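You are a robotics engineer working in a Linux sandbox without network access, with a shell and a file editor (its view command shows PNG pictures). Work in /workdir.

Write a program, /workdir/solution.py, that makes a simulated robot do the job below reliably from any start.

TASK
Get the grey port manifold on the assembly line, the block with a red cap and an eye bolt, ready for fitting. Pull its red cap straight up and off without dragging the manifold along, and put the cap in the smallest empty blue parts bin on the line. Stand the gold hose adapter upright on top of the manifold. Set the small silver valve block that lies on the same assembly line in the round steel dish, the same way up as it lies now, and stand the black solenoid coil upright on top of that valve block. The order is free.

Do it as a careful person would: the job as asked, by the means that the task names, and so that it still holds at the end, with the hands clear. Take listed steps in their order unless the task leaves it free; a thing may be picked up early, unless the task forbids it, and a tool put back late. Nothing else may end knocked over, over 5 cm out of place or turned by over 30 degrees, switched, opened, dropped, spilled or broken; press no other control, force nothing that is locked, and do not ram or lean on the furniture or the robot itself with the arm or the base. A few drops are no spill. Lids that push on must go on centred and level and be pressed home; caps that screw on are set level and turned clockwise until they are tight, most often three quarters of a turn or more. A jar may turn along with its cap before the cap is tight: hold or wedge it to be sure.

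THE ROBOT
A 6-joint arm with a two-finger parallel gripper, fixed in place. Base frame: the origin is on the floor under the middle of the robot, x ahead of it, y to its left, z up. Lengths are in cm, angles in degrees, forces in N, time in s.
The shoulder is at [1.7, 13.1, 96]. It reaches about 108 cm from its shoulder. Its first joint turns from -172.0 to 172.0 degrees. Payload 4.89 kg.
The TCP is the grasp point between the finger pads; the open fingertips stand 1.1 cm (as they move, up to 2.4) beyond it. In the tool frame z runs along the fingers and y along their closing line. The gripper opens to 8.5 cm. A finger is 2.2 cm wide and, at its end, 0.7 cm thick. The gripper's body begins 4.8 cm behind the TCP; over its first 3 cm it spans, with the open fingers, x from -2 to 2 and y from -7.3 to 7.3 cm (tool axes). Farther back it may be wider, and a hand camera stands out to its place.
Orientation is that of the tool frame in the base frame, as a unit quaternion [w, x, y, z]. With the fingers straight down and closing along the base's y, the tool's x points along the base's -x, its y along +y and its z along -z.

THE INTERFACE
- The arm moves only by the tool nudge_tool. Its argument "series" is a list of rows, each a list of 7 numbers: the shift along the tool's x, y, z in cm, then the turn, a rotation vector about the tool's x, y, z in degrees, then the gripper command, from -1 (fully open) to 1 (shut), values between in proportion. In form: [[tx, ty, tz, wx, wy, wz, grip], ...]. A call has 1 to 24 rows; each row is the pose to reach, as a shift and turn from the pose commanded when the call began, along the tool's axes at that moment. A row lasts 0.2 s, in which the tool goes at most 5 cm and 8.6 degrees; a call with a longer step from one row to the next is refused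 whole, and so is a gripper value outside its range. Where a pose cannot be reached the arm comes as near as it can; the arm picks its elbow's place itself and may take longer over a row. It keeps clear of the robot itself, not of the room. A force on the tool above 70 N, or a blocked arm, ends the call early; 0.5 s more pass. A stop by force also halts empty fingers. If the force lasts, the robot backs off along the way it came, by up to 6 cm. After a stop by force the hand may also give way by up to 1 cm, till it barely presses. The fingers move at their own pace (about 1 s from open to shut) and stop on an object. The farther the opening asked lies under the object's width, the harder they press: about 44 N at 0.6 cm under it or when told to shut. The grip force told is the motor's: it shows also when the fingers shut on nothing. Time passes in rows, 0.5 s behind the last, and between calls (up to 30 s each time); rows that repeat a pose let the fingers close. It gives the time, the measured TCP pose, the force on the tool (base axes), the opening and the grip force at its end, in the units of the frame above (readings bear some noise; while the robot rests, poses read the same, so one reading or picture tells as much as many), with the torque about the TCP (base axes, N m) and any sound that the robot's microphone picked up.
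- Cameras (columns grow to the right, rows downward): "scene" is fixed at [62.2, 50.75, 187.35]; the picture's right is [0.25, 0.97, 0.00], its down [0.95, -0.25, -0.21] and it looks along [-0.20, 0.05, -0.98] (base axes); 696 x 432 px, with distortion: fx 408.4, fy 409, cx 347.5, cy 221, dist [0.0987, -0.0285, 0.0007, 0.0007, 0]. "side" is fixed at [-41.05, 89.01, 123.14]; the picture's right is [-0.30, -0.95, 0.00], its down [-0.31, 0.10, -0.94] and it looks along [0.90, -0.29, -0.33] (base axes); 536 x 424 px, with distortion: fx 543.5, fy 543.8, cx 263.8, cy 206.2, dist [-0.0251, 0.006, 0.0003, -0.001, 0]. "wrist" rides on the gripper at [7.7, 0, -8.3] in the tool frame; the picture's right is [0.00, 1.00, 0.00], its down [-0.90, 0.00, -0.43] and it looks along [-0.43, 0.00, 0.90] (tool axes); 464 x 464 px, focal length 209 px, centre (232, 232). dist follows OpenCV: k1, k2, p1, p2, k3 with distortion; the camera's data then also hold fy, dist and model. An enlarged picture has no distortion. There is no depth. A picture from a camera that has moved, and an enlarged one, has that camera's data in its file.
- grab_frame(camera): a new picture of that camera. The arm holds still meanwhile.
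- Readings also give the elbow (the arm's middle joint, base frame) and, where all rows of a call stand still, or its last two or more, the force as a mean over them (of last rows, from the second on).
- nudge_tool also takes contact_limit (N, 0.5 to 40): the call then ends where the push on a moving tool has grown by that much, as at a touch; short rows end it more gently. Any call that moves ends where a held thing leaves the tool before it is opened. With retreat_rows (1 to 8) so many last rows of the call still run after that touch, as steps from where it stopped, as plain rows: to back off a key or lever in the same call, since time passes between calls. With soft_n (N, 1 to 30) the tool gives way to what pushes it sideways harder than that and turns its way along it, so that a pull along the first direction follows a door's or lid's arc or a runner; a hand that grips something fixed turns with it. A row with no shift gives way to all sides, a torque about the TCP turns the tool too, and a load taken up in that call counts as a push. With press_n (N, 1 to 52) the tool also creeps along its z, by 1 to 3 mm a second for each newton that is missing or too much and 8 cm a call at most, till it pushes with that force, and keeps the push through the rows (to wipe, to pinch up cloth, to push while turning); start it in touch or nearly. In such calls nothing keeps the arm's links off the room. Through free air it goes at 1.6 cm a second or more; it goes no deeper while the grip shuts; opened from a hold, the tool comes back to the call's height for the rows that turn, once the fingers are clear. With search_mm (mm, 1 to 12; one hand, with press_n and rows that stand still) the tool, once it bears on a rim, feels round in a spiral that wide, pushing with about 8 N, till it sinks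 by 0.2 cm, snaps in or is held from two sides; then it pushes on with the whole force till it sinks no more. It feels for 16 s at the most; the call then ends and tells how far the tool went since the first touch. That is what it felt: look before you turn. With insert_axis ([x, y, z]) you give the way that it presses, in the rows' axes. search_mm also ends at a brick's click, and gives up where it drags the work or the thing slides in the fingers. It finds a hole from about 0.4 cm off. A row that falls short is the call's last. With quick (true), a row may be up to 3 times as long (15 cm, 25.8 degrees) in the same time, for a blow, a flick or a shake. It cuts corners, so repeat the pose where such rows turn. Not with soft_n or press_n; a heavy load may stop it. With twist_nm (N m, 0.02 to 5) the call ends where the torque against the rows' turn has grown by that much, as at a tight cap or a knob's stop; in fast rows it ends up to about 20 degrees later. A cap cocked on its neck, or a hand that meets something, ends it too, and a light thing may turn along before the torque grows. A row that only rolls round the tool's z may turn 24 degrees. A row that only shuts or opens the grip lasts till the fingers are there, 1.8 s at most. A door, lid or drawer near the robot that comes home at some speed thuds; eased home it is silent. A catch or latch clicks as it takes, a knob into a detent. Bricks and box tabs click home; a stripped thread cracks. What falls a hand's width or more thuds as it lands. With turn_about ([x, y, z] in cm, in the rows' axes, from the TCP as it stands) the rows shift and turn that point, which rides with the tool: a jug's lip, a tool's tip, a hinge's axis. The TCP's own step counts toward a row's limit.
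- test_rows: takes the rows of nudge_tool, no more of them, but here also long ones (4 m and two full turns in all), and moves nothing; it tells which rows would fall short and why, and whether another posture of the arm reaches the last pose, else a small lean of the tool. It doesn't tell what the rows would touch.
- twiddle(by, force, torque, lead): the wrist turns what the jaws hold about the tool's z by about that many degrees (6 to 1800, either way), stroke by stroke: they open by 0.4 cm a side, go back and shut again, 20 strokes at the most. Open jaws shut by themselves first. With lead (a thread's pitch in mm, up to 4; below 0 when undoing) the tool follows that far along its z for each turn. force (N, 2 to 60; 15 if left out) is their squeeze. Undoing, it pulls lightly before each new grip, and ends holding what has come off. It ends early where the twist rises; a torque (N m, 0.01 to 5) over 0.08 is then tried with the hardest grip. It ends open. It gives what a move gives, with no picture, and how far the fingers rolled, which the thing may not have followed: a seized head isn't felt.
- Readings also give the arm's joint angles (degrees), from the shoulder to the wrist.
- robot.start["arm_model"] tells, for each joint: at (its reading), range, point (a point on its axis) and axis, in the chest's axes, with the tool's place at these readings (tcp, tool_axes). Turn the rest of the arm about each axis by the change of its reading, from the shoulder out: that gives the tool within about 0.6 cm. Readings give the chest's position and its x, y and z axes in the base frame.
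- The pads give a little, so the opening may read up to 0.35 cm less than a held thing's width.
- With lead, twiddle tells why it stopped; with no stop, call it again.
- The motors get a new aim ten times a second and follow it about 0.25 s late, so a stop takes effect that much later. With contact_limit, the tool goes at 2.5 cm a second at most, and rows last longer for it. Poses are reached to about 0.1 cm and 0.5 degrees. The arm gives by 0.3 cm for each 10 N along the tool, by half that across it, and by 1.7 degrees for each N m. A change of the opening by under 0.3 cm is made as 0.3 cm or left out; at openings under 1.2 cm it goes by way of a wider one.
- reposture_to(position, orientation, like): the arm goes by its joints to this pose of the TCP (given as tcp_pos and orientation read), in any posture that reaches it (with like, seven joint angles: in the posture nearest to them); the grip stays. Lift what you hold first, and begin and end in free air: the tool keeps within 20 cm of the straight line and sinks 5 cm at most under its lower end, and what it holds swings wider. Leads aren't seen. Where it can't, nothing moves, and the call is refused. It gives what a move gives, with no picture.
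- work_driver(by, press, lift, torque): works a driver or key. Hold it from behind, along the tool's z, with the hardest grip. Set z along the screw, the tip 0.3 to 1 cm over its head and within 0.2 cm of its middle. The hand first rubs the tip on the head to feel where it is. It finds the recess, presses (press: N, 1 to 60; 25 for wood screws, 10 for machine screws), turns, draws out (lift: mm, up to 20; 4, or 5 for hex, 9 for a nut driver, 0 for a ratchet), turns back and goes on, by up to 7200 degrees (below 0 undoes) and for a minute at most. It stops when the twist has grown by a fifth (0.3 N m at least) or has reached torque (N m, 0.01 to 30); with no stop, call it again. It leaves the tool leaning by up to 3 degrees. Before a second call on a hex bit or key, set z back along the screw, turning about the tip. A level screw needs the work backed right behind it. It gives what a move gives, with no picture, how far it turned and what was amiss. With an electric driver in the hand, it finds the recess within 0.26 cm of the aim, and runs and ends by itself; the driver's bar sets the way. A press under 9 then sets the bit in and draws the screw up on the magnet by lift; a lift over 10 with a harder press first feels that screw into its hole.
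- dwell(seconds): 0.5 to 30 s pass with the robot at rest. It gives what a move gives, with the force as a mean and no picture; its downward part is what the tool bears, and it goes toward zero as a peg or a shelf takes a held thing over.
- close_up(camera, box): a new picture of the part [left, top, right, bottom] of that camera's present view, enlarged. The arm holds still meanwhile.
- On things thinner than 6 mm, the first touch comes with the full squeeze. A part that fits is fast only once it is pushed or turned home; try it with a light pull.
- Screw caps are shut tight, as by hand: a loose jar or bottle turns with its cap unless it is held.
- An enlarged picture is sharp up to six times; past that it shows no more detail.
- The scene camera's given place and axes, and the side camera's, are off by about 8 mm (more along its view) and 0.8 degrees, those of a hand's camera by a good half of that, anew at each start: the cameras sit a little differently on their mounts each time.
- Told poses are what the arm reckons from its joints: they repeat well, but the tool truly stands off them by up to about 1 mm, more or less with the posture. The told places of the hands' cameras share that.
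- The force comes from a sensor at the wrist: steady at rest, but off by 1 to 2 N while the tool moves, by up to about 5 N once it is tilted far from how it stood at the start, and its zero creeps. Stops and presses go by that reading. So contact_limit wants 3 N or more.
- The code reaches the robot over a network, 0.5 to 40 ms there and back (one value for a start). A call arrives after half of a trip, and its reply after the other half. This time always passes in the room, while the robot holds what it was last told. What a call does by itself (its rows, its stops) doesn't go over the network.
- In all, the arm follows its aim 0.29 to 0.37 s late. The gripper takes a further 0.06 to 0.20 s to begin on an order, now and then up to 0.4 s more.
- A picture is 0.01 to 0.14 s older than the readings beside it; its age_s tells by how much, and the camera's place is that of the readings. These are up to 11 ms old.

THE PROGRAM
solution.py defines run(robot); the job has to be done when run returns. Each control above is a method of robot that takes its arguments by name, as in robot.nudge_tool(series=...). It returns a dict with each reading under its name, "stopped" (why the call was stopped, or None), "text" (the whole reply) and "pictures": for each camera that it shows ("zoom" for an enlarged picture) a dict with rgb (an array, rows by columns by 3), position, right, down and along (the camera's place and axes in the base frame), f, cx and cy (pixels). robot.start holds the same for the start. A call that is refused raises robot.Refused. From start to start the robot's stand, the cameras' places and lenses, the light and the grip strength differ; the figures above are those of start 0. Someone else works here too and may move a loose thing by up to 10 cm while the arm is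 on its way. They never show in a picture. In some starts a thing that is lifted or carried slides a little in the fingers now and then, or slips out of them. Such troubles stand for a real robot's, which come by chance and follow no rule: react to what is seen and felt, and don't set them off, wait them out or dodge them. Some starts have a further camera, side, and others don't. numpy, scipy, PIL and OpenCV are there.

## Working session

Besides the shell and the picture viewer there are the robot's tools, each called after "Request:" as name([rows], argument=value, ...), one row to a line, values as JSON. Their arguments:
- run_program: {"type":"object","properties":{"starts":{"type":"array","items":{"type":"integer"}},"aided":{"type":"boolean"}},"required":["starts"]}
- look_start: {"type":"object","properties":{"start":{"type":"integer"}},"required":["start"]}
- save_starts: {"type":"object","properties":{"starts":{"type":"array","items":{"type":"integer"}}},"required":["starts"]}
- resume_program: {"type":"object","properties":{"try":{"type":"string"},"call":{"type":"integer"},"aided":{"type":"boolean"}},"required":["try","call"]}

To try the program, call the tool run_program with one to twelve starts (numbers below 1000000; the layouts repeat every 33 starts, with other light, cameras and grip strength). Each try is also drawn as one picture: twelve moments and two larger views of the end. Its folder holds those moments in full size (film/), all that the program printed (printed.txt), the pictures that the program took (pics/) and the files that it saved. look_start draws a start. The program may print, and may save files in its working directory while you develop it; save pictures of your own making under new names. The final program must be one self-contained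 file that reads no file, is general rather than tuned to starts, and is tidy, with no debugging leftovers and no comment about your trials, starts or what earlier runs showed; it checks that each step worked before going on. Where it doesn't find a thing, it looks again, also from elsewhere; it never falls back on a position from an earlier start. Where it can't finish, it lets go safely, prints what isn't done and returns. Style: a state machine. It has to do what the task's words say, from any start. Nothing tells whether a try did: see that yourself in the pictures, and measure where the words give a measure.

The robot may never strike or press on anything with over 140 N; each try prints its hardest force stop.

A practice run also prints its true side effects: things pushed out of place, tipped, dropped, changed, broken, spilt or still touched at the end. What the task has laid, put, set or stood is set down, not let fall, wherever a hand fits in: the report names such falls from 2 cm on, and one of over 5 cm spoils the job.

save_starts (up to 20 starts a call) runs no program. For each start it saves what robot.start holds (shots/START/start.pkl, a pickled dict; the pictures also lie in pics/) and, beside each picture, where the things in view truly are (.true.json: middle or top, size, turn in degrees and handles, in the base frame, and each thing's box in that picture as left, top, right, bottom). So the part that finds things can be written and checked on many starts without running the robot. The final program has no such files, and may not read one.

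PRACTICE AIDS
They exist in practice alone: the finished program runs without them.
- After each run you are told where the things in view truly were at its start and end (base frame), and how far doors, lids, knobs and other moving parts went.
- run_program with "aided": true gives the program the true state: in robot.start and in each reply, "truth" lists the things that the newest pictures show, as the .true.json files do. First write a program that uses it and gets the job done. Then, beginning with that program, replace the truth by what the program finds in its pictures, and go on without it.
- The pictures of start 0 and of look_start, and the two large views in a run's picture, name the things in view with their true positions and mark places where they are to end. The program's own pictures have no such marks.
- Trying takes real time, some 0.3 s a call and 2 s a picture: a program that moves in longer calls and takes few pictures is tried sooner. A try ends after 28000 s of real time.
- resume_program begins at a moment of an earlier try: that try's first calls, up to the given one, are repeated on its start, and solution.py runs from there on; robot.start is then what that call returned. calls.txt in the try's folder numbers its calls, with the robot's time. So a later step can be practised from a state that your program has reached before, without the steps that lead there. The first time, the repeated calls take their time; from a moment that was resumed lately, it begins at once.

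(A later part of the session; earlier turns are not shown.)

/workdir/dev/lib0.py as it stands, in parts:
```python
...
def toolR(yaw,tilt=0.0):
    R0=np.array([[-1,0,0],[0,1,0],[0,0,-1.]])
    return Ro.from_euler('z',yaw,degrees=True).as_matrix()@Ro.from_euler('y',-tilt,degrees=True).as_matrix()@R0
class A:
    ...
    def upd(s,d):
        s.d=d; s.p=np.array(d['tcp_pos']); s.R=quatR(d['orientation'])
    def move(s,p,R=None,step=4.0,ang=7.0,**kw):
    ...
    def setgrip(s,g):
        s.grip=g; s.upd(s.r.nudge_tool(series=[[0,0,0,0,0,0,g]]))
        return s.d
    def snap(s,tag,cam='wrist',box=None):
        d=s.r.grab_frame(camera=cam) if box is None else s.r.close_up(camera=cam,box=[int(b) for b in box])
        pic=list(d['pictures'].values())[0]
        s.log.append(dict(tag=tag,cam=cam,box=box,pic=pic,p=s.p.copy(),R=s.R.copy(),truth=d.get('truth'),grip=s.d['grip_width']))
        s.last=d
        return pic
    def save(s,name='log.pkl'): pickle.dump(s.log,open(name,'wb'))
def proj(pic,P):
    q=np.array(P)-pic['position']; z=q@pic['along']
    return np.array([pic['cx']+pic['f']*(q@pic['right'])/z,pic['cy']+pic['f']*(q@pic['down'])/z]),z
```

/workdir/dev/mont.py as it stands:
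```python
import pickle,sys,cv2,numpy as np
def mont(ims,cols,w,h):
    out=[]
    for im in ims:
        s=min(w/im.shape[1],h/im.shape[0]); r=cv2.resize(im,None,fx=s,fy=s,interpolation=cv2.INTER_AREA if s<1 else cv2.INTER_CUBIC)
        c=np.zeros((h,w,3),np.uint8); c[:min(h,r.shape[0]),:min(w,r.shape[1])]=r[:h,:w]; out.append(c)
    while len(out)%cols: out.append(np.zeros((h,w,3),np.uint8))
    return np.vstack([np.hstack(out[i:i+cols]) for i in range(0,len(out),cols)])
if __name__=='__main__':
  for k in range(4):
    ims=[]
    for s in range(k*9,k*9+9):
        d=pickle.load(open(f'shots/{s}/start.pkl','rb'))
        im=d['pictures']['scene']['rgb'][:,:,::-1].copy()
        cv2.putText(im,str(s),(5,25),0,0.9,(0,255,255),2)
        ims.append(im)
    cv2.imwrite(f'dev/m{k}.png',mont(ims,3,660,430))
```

View /workdir/dev/a.png

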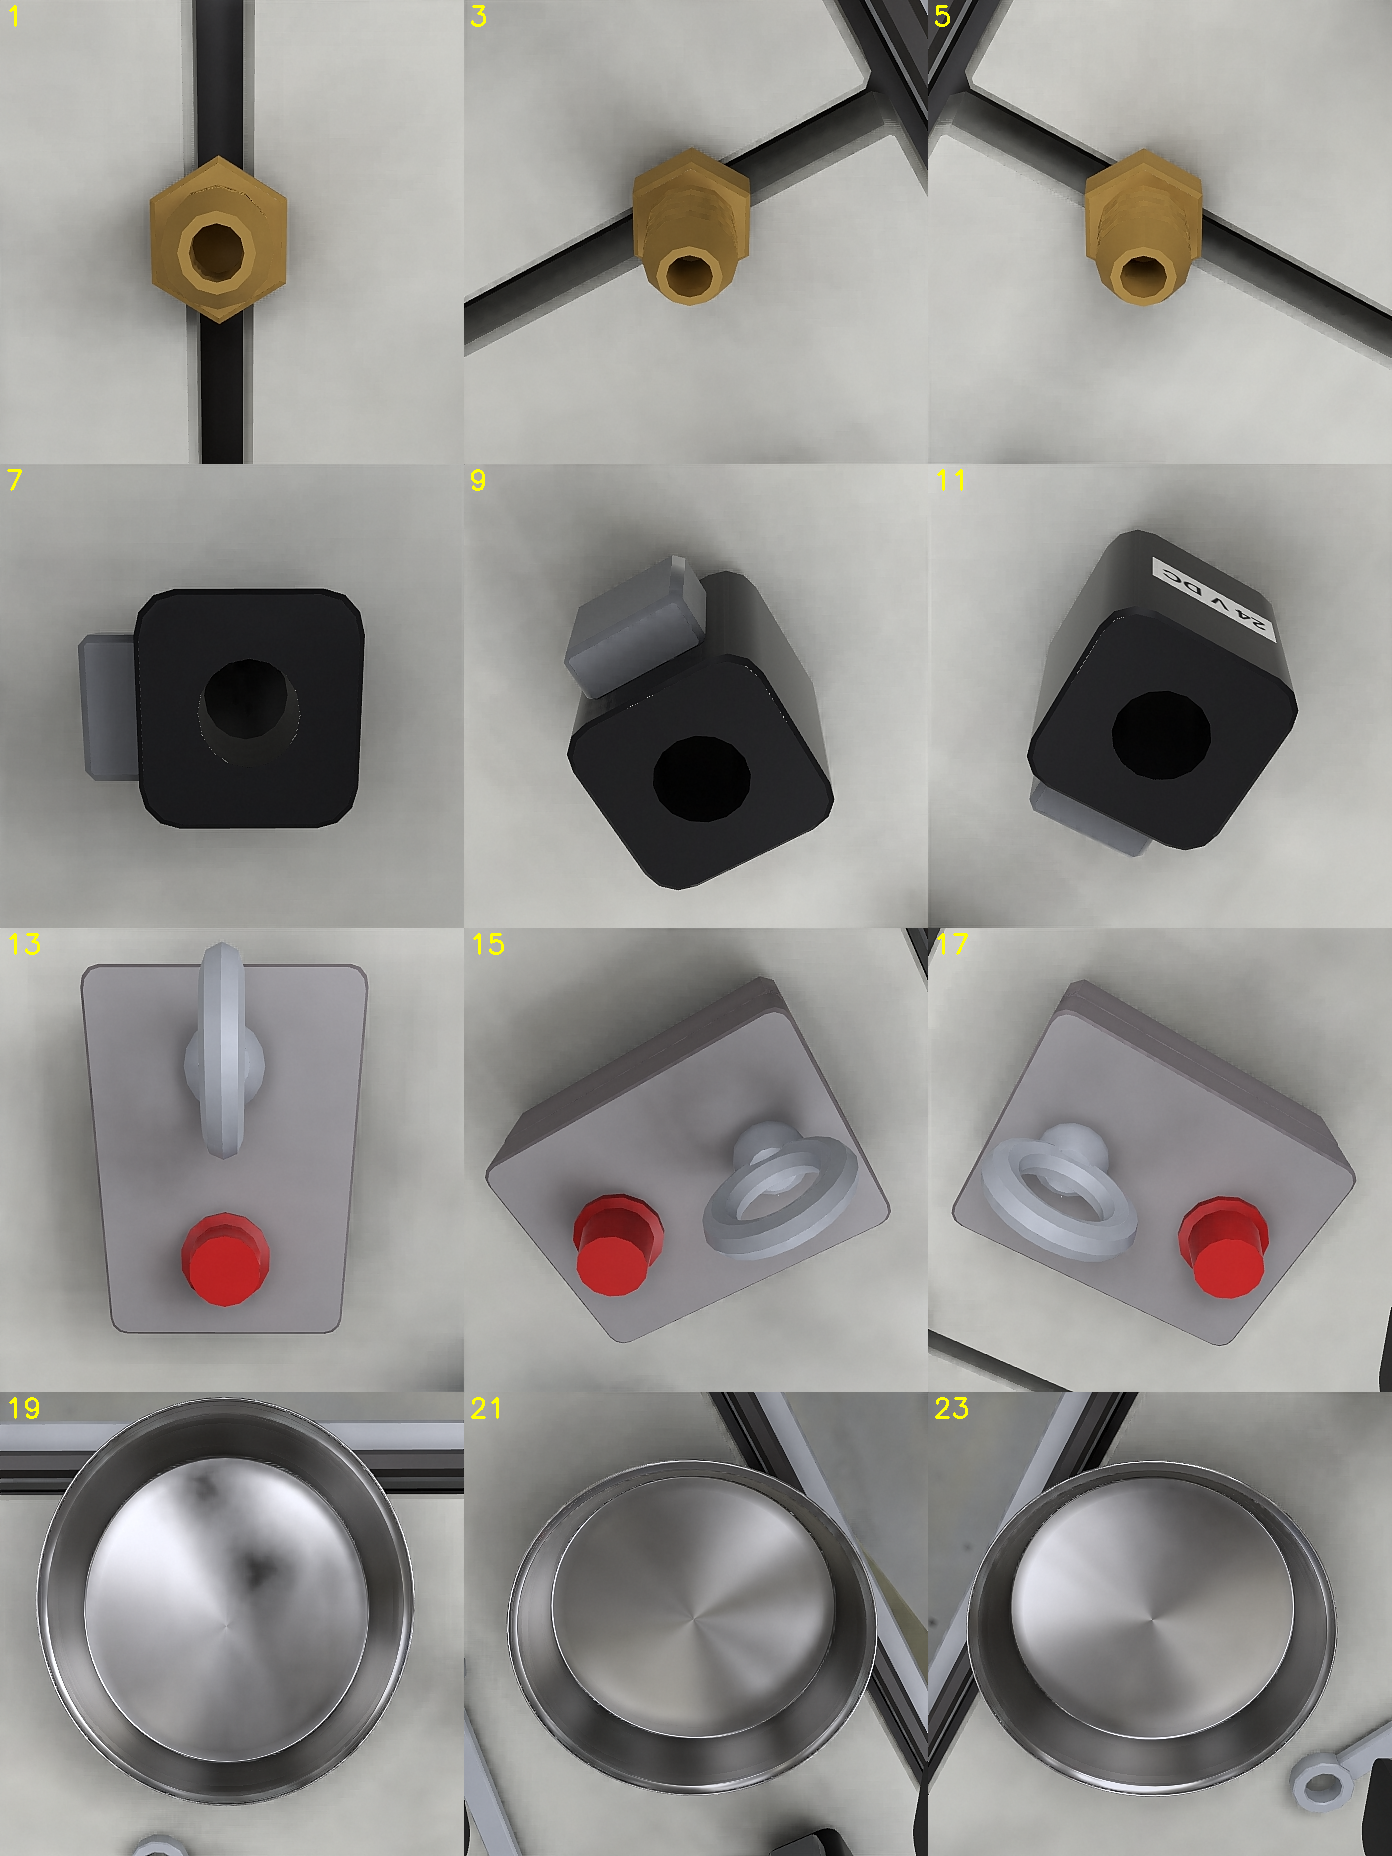

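View /workdir/dev/b.png

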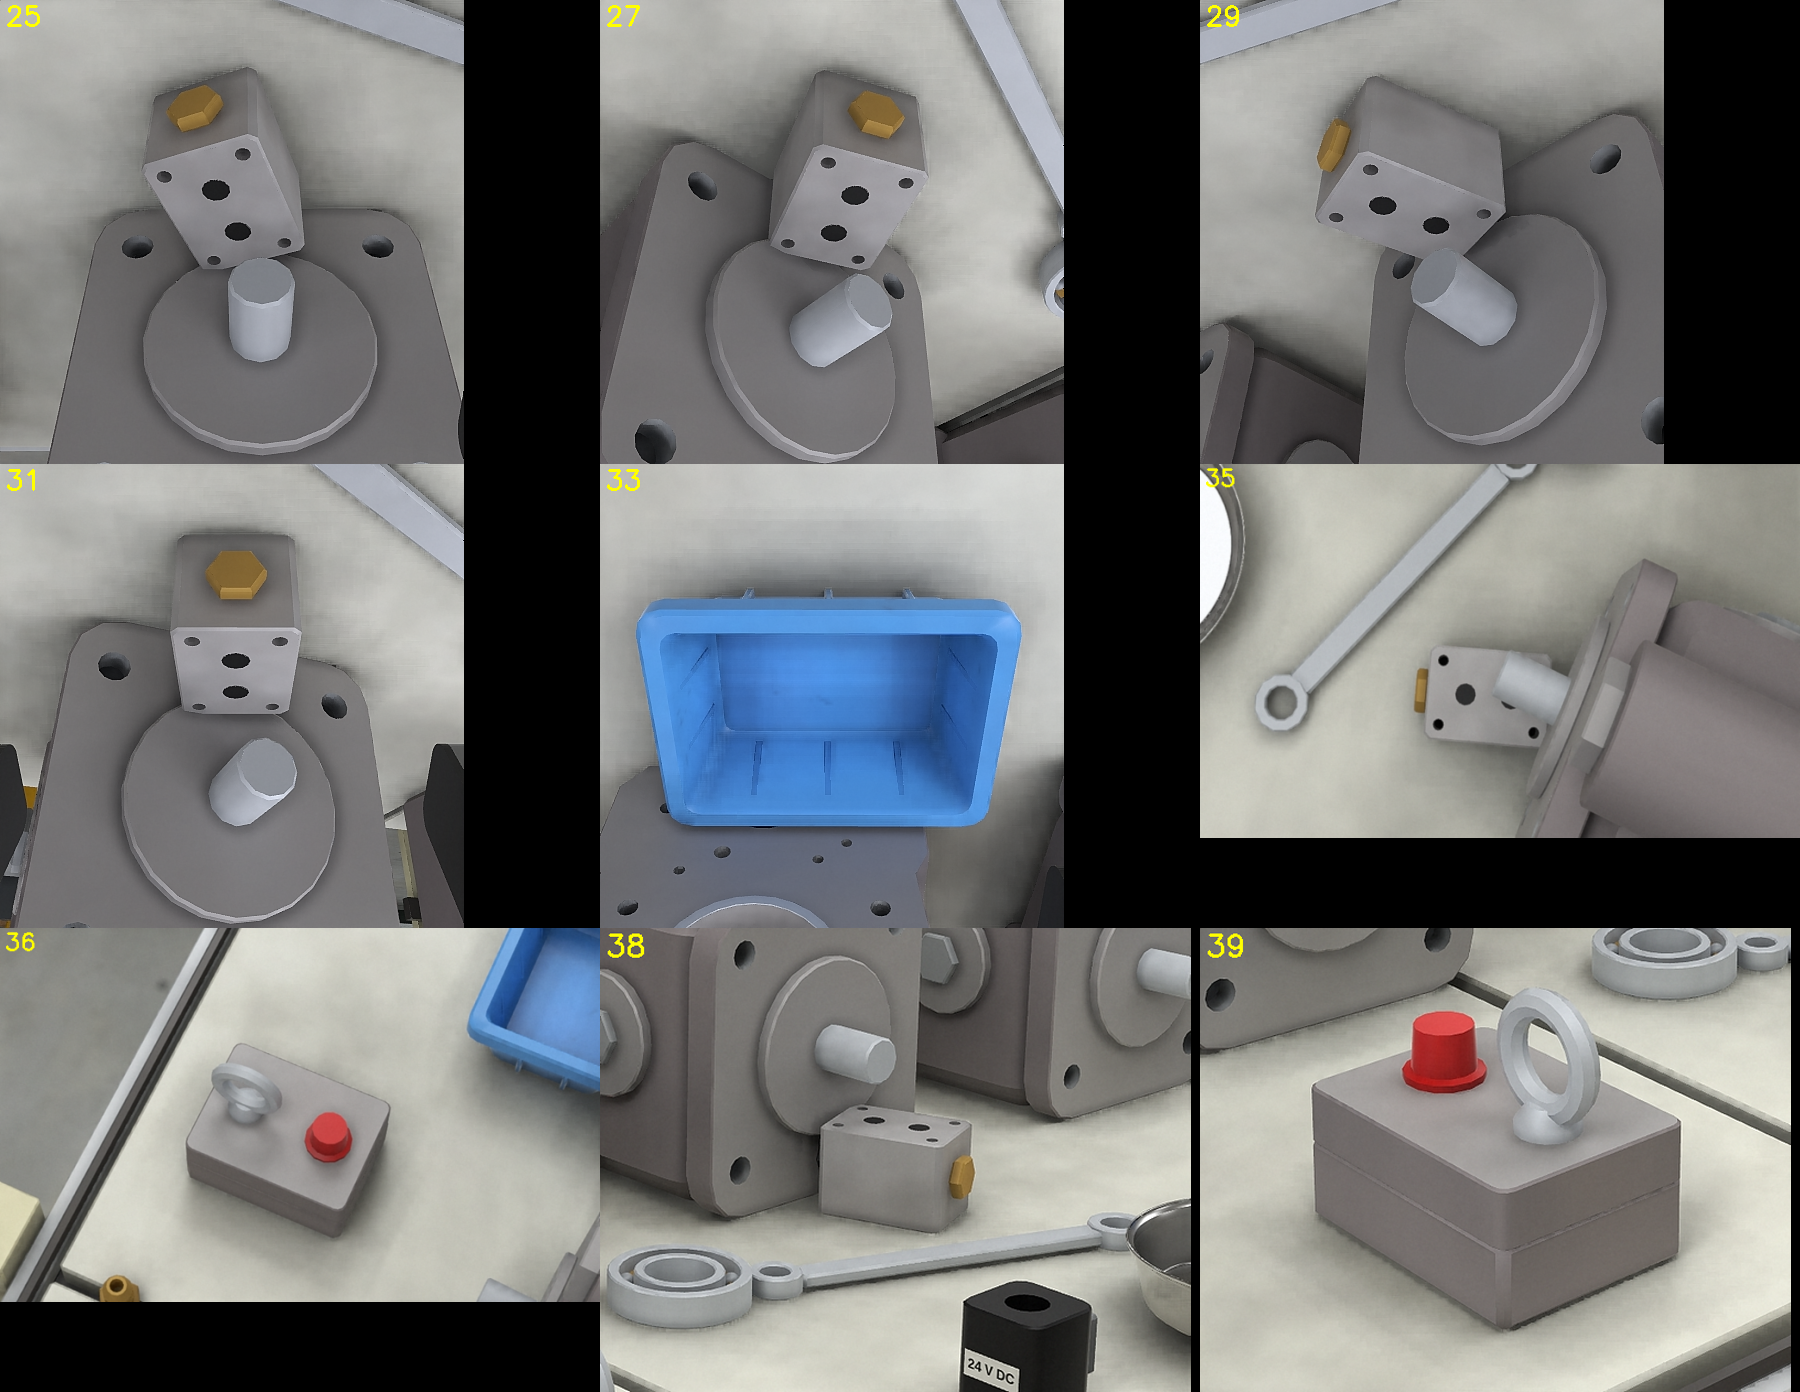

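```bash
cd /workdir; cat dev/lib0.py > solution.py; cat >> solution.py <<'E'
def g(w): return float(np.clip(1-2*w/8.5,-1,1))
def tip(w):
    s=0.645-(8.5-w)/2/5.715
    return 1.1+5.715*(np.sqrt(1-s*s)-0.764)
def run(robot):
    a=A(robot)
    T={t['name']:t for t in robot.start['truth']}
    def zoom(tag,P,rad,full=True):
        pic=a.snap(tag)
        u,z=proj(pic,P); h=max(39,pic['f']*rad/z)
        u=np.clip(u,h,464-h)
        z=a.snap(tag+'_z',box=[u[0]-h,u[1]-h,u[0]+h,u[1]+h])
    def side(tag,P,h=45):
        pic=robot.start['pictures']['side']
        u,z=proj(pic,P)
        a.snap(tag+'_z','side',[u[0]-h*1.26,u[1]-h,u[0]+h*1.26,u[1]+h])
    def st(tag): d=a.d; print(tag,d['time_s'],d['tcp_pos'],d['contact_force'],d['wrist_torque'],d['grip_width'],d['grasp_force'],d['stopped'])
    def dwell(tag): a.upd(robot.dwell(seconds=0.5)); st(tag)
    M=T['port manifold']; yaw=M['yaw']; Rm=Ro.from_euler('z',yaw,degrees=True).as_matrix(); m=np.array(M['centre'])
    c=np.array(T['port cap']['centre'])
    a.move([c[0],c[1],98],toolR(yaw+35)); a.setgrip(g(5)); st('open5')
    a.move([c[0],c[1],83.6+0.6+tip(2.4)]); dwell('down'); zoom('capdown',c,4)
    a.setgrip(1); st('closed'); dwell('closed'); zoom('capgrip',c,4); side('capgrip',c+[0,0,2],60)
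    for k in range(12):
        a.upd(robot.nudge_tool(series=[[0,0,-0.25,0,0,0,1]])); st('pull')
    dwell('pulled')
    a.move([c[0],c[1],95]); zoom('capheld',a.p-[0,0,1],6); side('spigot',c)
    b=np.array(T['parts bin']['centre'])
    a.move([b[0]-1,b[1],95],toolR(yaw)); 
    a.move([b[0]-1,b[1],84]); st('inbin')
    a.move([b[0]-1,b[1],80.5],contact_limit=4,step=0.5); st('touch'); print(a.d['text']); side('bin',b+[0,0,5],80)
    a.setgrip(g(4.5)); st('rel'); a.move([b[0]-1,b[1],97]); zoom('bin',b,9)
    a.move([c[0]+3,c[1],97],toolR(yaw+30)); zoom('spigot',c,7)
    c=np.array(T['hose adapter']['centre'])
    a.move([c[0],c[1],97],toolR(yaw)); a.setgrip(g(5))
    a.move([c[0],c[1],78+1.3+tip(2.1)]); dwell('down'); zoom('addown',c,4)
    a.setgrip(1); st('closed'); dwell('closed'); zoom('adgrip',c,4); side('adgrip',c+[0,0,2],45)
    a.move([c[0],c[1],94]); dwell('lifted'); zoom('adheld',a.p-[0,0,1],5)
    P=m+Rm@[1.0,-2.8,0]
    a.move([P[0],P[1],94],toolR(yaw+50))
    a.move([P[0],P[1],83.6+1.3+tip(2.1)+1]); st('above')
    a.move([P[0],P[1],83.6+1.3+tip(2.1)-0.5],contact_limit=4,step=0.3); st('touch'); side('adplace',P+[0,0,6],60)
    a.setgrip(g(3.2)); st('rel'); a.move([P[0],P[1],97]); zoom('adplaced',P+[0,0,3],8)
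    V=T['valve block']; v=np.array(V['centre']); Rv=Ro.from_euler('z',V['yaw'],degrees=True).as_matrix()
    R=toolR(V['yaw'],45); P=v+Rv@[-1.8,0,0.9]
    a.setgrip(g(7.5))
    a.move([60,-15,97],toolR(V['yaw'])); a.move(P-10*R[:,2],R); st('pre'); print(a.d['joint angles']); zoom('vpre',v,7)
    a.move(P,contact_limit=6,step=1); dwell('at'); zoom('vat',v,7); side('vat',v+[-3,0,5],70)
    a.setgrip(1); dwell('closed'); zoom('vgrip',v,7)
    a.move(P+[0,0,1.5],contact_limit=15,step=0.5); dwell('lift'); 
    a.move(P+[0,0,1.5]-Rm@[5,0,0],contact_limit=10,step=1); dwell('out'); 
    a.move(a.p+[0,0,5]); dwell('up'); zoom('vheld',a.p,8);side('vheld',a.p,70)
    D=np.array(T['steel parts dish']['centre']); Q=D+Rv@[-1.8,0,0]
    a.move([Q[0],Q[1],P[2]+6.5]); dwell('over')
    a.move([Q[0],Q[1],P[2]-0.5],contact_limit=5,step=0.5); dwell('touch'); side('vplace',a.p,70)
    a.setgrip(g(7)); a.move(a.p-10*R[:,2]); 
    a.move([D[0]+2,D[1],99],toolR(yaw)); zoom('vplaced',D,9)
    c=np.array(T['new solenoid coil']['centre'])+Rm@[0,0.6,0]
    a.move([c[0],c[1],97],toolR(yaw+90)); a.setgrip(g(7.5))
    a.move([c[0],c[1],78+2.0+tip(4.4)]); dwell('down'); zoom('cdown',c,6)
    a.setgrip(1); dwell('closed'); 
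    a.move([c[0],c[1],90]); dwell('lifted'); zoom('cheld',a.p-[0,0,1],7)
    a.move([D[0],D[1],90],toolR(V['yaw']+90))
    a.move([D[0],D[1],86],contact_limit=4,step=0.5); dwell('touch'); side('cplace',a.p,70)
    a.setgrip(g(7)); a.move([D[0],D[1],100]); zoom('cplaced',D+[0,0,4],9)
    a.save()
E
```

```text
(no output)
```

Request:
run_program(starts=[2], aided=true)

```text
start 2: the program ran to its end; ended at 107 s after 117 calls; force stops 0; side effects: none; picture: runs/005_start2/film.png
truly, at the start (base frame, cm): port manifold middle [62.0, 20.0, 80.8], turned 0.0 degrees; port cap middle [65.0, 20.0, 84.7], turned 0.0 degrees; parts bin middle [76.5, 40.5, 81.0], turned 0.0 degrees; hose adapter middle [56.0, 5.0, 79.9], turned 0.0 degrees; valve block middle [79.3, -21.4, 80.5], turned 20.0 degrees; steel parts dish middle [56.0, -23.0, 80.1], turned 0.0 degrees; new solenoid coil middle [58.0, -6.6, 80.6], turned 0.0 degrees; lifting eye bolt middle [58.7, 20.0, 85.6], turned 0.0 degrees; assembly line stop button middle [36.5, 6.0, 76.5], slid to 0.0 (shut 0.0, open 1.0); ball bearing middle [77.3, -3.4, 78.9], turned 0.0 degrees; ring spanner middle [71.8, -17.5, 78.5], turned 70.0 degrees
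truly, at the end (base frame, cm): port manifold middle [62.0, 20.0, 80.8], turned 0.0 degrees; port cap middle [75.5, 40.5, 79.4], turned -35.0 degrees; parts bin middle [76.5, 40.5, 81.0], turned 0.0 degrees; hose adapter middle [63.0, 17.2, 85.5], turned 50.0 degrees; valve block middle [56.1, -23.0, 81.9], turned 20.0 degrees; steel parts dish middle [56.0, -23.0, 80.1], turned 0.0 degrees; new solenoid coil middle [56.2, -23.6, 87.0], turned 20.0 degrees; ring spanner middle [71.8, -17.5, 78.5], turned 70.0 degrees; ball bearing middle [77.3, -3.4, 78.9], turned 0.0 degrees; pump body middle [91.8, -20.0, 90.7], turned -90.0 degrees; assembly line stop button middle [36.5, 6.0, 76.5], slid to 0.0 (shut 0.0, open 1.0)
truly, parts that move: assembly line stop button slides from 0 (shut) to 10 (open) mm: 0 at the start, 0 to 0 on the way, 0 at the end
stopped in row 6: the force on the tool changed by as much as was asked; the commanded pose now lies on the row's line, as far along as the tool got
rel 49.9 [63.04, 17.24, 87.38] [-0.8, -0.3, 0.8] [0.03, -0.12, 0.0] 3.19 0.1 None
pre 57.2 [71.0, -24.4, 88.49] [1.3, -2.0, -0.5] [0.2, 0.08, 0.25] 7.53 0.1 None
[-45.1, 31.3, 0.0, 109.7, 163.6, 50.3, -57.0]
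at 63.0 [77.63, -22.0, 81.4] [1.4, -2.1, -0.6] [0.23, 0.08, 0.28] 7.53 0.0 None
closed 66.2 [77.6, -21.99, 81.41] [1.1, -2.1, -0.9] [0.07, 0.14, 0.27] 5.01 25.0 None
lift 69.4 [77.53, -22.03, 82.81] [1.9, -1.9, -11.7] [0.18, 0.28, 0.27] 5.01 24.7 None
out 73.9 [72.54, -22.01, 82.86] [1.5, -2.7, -11.4] [0.25, 0.27, 0.32] 5.01 24.7 None
up 76.0 [72.51, -21.96, 87.91] [1.1, -2.6, -11.6] [0.24, 0.2, 0.31] 5.01 24.8 None
over 78.8 [54.32, -23.56, 87.82] [1.4, -2.1, -11.1] [0.19, 0.3, 0.25] 5.01 24.5 None
STOP time_s: 81.8
tcp_pos: [54.37, -23.68, 82.83]
orientation: [0.377, -0.16, 0.91, 0.066]
contact_force: [1.4, -2.1, -10.7]
wrist_torque: [0.15, 0.27, 0.26]
grip_width: 5.01
grasp_force: 24.6
joint angles: [-60.3, 24.2, 0.0, 134.4, 168.2, 45.9, -76.3]
elbow: [15.2, -14.8, 134.82]
joints allow a turn about the tool's z of: [250.0, -100.0]
chest position: [0.01, -0.02, 96.02]
chest axes: [[1.0, 0.0, -0.0002], [0.0, 1.0, 0.0001], [0.0002, -0.0001, 1.0]]
stopped in row 12: the force on the tool changed by as much as was asked; the commanded pose now lies on the row's line, as far along as the tool got
touch 82.8 [54.38, -23.66, 82.83] [1.5, -2.2, -11.1] [0.18, 0.29, 0.29] 5.01 25.0 None
down 94.5 [57.86, -5.98, 82.25] [-0.5, -0.4, 0.3] [0.05, -0.07, 0.01] 7.56 0.0 None
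closed 97.6 [57.88, -5.98, 82.27] [-1.3, -0.7, 1.2] [0.15, -0.16, 0.02] 4.4 24.8 None
lifted 99.7 [58.04, -6.02, 89.98] [-0.5, -0.1, -2.9] [0.0, -0.09, -0.02] 4.4 24.4 None
STOP time_s: 103.1
tcp_pos: [56.0, -23.01, 88.67]
orientation: [0.003, 0.819, -0.574, -0.001]
contact_force: [-0.7, -0.8, -0.8]
wrist_torque: [0.1, -0.14, -0.02]
grip_width: 4.4
grasp_force: 24.4
joint angles: [-38.7, 16.8, 0.0, 110.5, 127.2, 90.3, -148.7]
elbow: [16.01, -7.1, 136.69]
joints allow a turn about the tool's z of: [320.0, -20.0]
chest position: [0.0, -0.01, 96.02]
chest axes: [[1.0, 0.0, -0.0001], [0.0, 1.0, 0.0], [0.0001, 0.0, 1.0]]
stopped in row 5: the force on the tool changed by as much as was asked; the commanded pose now lies on the row's line, as far along as the tool got
touch 104.2 [56.0, -23.01, 88.67] [-0.9, -0.7, -1.3] [0.08, -0.15, -0.02] 4.4 24.9 None
```

```bash
cd /workdir; grep -vE '^(tcp_pos|orientation|contact_force|wrist_torque|grip_width|grasp_force|joint|elbow|chest)' runs/005_start2/printed.txt | head -50; cat > dev/showlog.py <<'E'
import sys; sys.path.insert(0,'dev')
from mont import *
L=pickle.load(open(sys.argv[1]+'/log.pkl','rb'))
ims=[]
for i,l in enumerate(L):
    if l['tag'].endswith('_z'):
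        im=l['pic']['rgb'][:,:,::-1].copy(); cv2.putText(im,str(i)+l['tag'],(5,25),0,0.8,(0,255,255),2); ims.append(im)
cv2.imwrite('dev/a.png',mont(ims[:12],4,464,464))
if ims[12:]: cv2.imwrite('dev/b.png',mont(ims[12:],4,464,464))
E
python3 dev/showlog.py runs/005_start2
```

```text
open5 3.6 [64.95, 20.03, 97.97] [-0.4, -0.8, 0.1] [0.08, -0.05, -0.01] 5.04 0.1 None
down 5.9 [64.93, 19.98, 86.6] [-0.1, -0.9, 1.4] [0.11, -0.03, 0.01] 5.04 0.1 None
closed 7.9 [64.98, 19.95, 86.65] [0.8, -2.6, 0.8] [0.0, -0.11, 0.0] 3.28 25.0 None
closed 8.9 [64.98, 19.95, 86.65] [0.9, -2.4, 0.8] [-0.02, -0.1, 0.0] 3.28 24.6 None
pull 9.9 [64.99, 19.95, 86.65] [2.0, -3.2, -4.3] [0.0, -0.16, 0.0] 3.28 24.1 None
pull 10.9 [64.94, 20.06, 87.15] [0.0, -0.6, 0.2] [0.06, -0.02, 0.0] 3.28 24.9 None
pull 11.7 [64.95, 20.05, 87.38] [-0.2, -0.9, 0.6] [0.09, -0.05, -0.02] 3.28 24.8 None
pull 12.6 [64.92, 20.04, 87.66] [-0.6, -0.1, 0.2] [0.0, -0.07, -0.04] 3.28 25.1 None
pull 13.4 [64.95, 20.05, 87.86] [-0.4, -0.7, 0.0] [0.06, -0.05, -0.02] 3.28 24.7 None
pull 14.2 [64.95, 20.04, 88.08] [-0.8, -0.1, 0.3] [-0.02, -0.12, -0.02] 3.28 24.9 None
pull 15.1 [64.92, 20.04, 88.38] [-0.6, -0.7, -0.2] [0.08, -0.08, -0.03] 3.28 25.1 None
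pull 15.9 [64.93, 20.05, 88.64] [-1.1, -0.4, -0.1] [0.02, -0.16, -0.02] 3.28 24.6 None
pull 16.8 [64.93, 20.04, 88.86] [-1.0, -0.4, -0.4] [0.06, -0.15, -0.01] 3.28 25.0 None
pull 17.6 [64.94, 20.05, 89.16] [-1.0, -0.6, 0.2] [0.07, -0.15, -0.04] 3.28 25.1 None
pull 18.4 [64.96, 20.05, 89.39] [-0.3, -0.8, 0.5] [0.08, -0.05, -0.03] 3.28 24.6 None
pull 19.3 [64.95, 20.05, 89.58] [-0.3, -0.3, 0.2] [0.02, -0.05, -0.05] 3.28 25.1 None
pulled 20.3 [64.95, 20.05, 89.56] [-0.4, -0.5, -0.1] [0.06, -0.07, -0.05] 3.28 24.5 None
inbin 26.3 [75.53, 40.58, 84.01] [-0.6, -0.5, 0.4] [0.05, -0.1, -0.02] 3.28 25.0 None
STOP time_s: 28.5
stopped in row 8: the force on the tool changed by as much as was asked; the commanded pose now lies on the row's line, as far along as the tool got
touch 28.5 [75.5, 40.48, 81.3] [-0.3, 0.2, 1.3] [-0.04, -0.05, -0.03] 3.28 24.9 stopped in row 8: the force on the tool changed by as much as was asked; the commanded pose now lies on the row's line, as far along as the tool got
time_s: 28.5
stopped in row 8: the force on the tool changed by as much as was asked; the commanded pose now lies on the row's line, as far along as the tool got
rel 29.6 [75.5, 40.48, 81.29] [-0.4, 0.2, 0.9] [-0.05, -0.06, -0.03] 4.56 0.1 None
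down 38.3 [56.06, 4.94, 81.77] [0.0, -0.7, 0.8] [0.07, -0.02, -0.02] 5.04 0.0 None
closed 39.8 [56.06, 4.94, 81.77] [0.1, -0.6, 0.7] [0.07, 0.0, -0.02] 2.07 24.4 None
closed 40.9 [56.06, 4.94, 81.77] [0.0, -0.7, 0.8] [0.08, -0.02, -0.02] 2.07 24.6 None
lifted 43.5 [55.97, 5.07, 93.96] [-0.2, -0.1, -0.4] [-0.01, -0.06, -0.03] 2.07 25.0 None
above 46.9 [63.0, 17.22, 88.33] [-0.1, -0.9, -0.6] [0.1, -0.05, -0.02] 2.07 24.9 None
STOP time_s: 48.6
stopped in row 6: the force on the tool changed by as much as was asked; the commanded pose now lies on the row's line, as far along as the tool got
touch 48.6 [63.04, 17.23, 87.38] [-0.5, -0.3, 1.2] [0.04, -0.12, 0.0] 2.07 25.0 stopped in row 6: the force on the tool changed by as much as was asked; the commanded pose now lies on the row's line, as far along as the tool got
rel 49.9 [63.04, 17.24, 87.38] [-0.8, -0.3, 0.8] [0.03, -0.12, 0.0] 3.19 0.1 None
pre 57.2 [71.0, -24.4, 88.49] [1.3, -2.0, -0.5] [0.2, 0.08, 0.25] 7.53 0.1 None
[-45.1, 31.3, 0.0, 109.7, 163.6, 50.3, -57.0]
at 63.0 [77.63, -22.0, 81.4] [1.4, -2.1, -0.6] [0.23, 0.08, 0.28] 7.53 0.0 None
closed 66.2 [77.6, -21.99, 81.41] [1.1, -2.1, -0.9] [0.07, 0.14, 0.27] 5.01 25.0 None
lift 69.4 [77.53, -22.03, 82.81] [1.9, -1.9, -11.7] [0.18, 0.28, 0.27] 5.01 24.7 None
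out 73.9 [72.54, -22.01, 82.86] [1.5, -2.7, -11.4] [0.25, 0.27, 0.32] 5.01 24.7 None
up 76.0 [72.51, -21.96, 87.91] [1.1, -2.6, -11.6] [0.24, 0.2, 0.31] 5.01 24.8 None
over 78.8 [54.32, -23.56, 87.82] [1.4, -2.1, -11.1] [0.19, 0.3, 0.25] 5.01 24.5 None
STOP time_s: 81.8
stopped in row 12: the force on the tool changed by as much as was asked; the commanded pose now lies on the row's line, as far along as the tool got
touch 82.8 [54.38, -23.66, 82.83] [1.5, -2.2, -11.1] [0.18, 0.29, 0.29] 5.01 25.0 None
down 94.5 [57.86, -5.98, 82.25] [-0.5, -0.4, 0.3] [0.05, -0.07, 0.01] 7.56 0.0 None
closed 97.6 [57.88, -5.98, 82.27] [-1.3, -0.7, 1.2] [0.15, -0.16, 0.02] 4.4 24.8 None
lifted 99.7 [58.04, -6.02, 89.98] [-0.5, -0.1, -2.9] [0.0, -0.09, -0.02] 4.4 24.4 None
STOP time_s: 103.1
stopped in row 5: the force on the tool changed by as much as was asked; the commanded pose now lies on the row's line, as far along as the tool got
touch 104.2 [56.0, -23.01, 88.67] [-0.9, -0.7, -1.3] [0.08, -0.15, -0.02] 4.4 24.9 None
```

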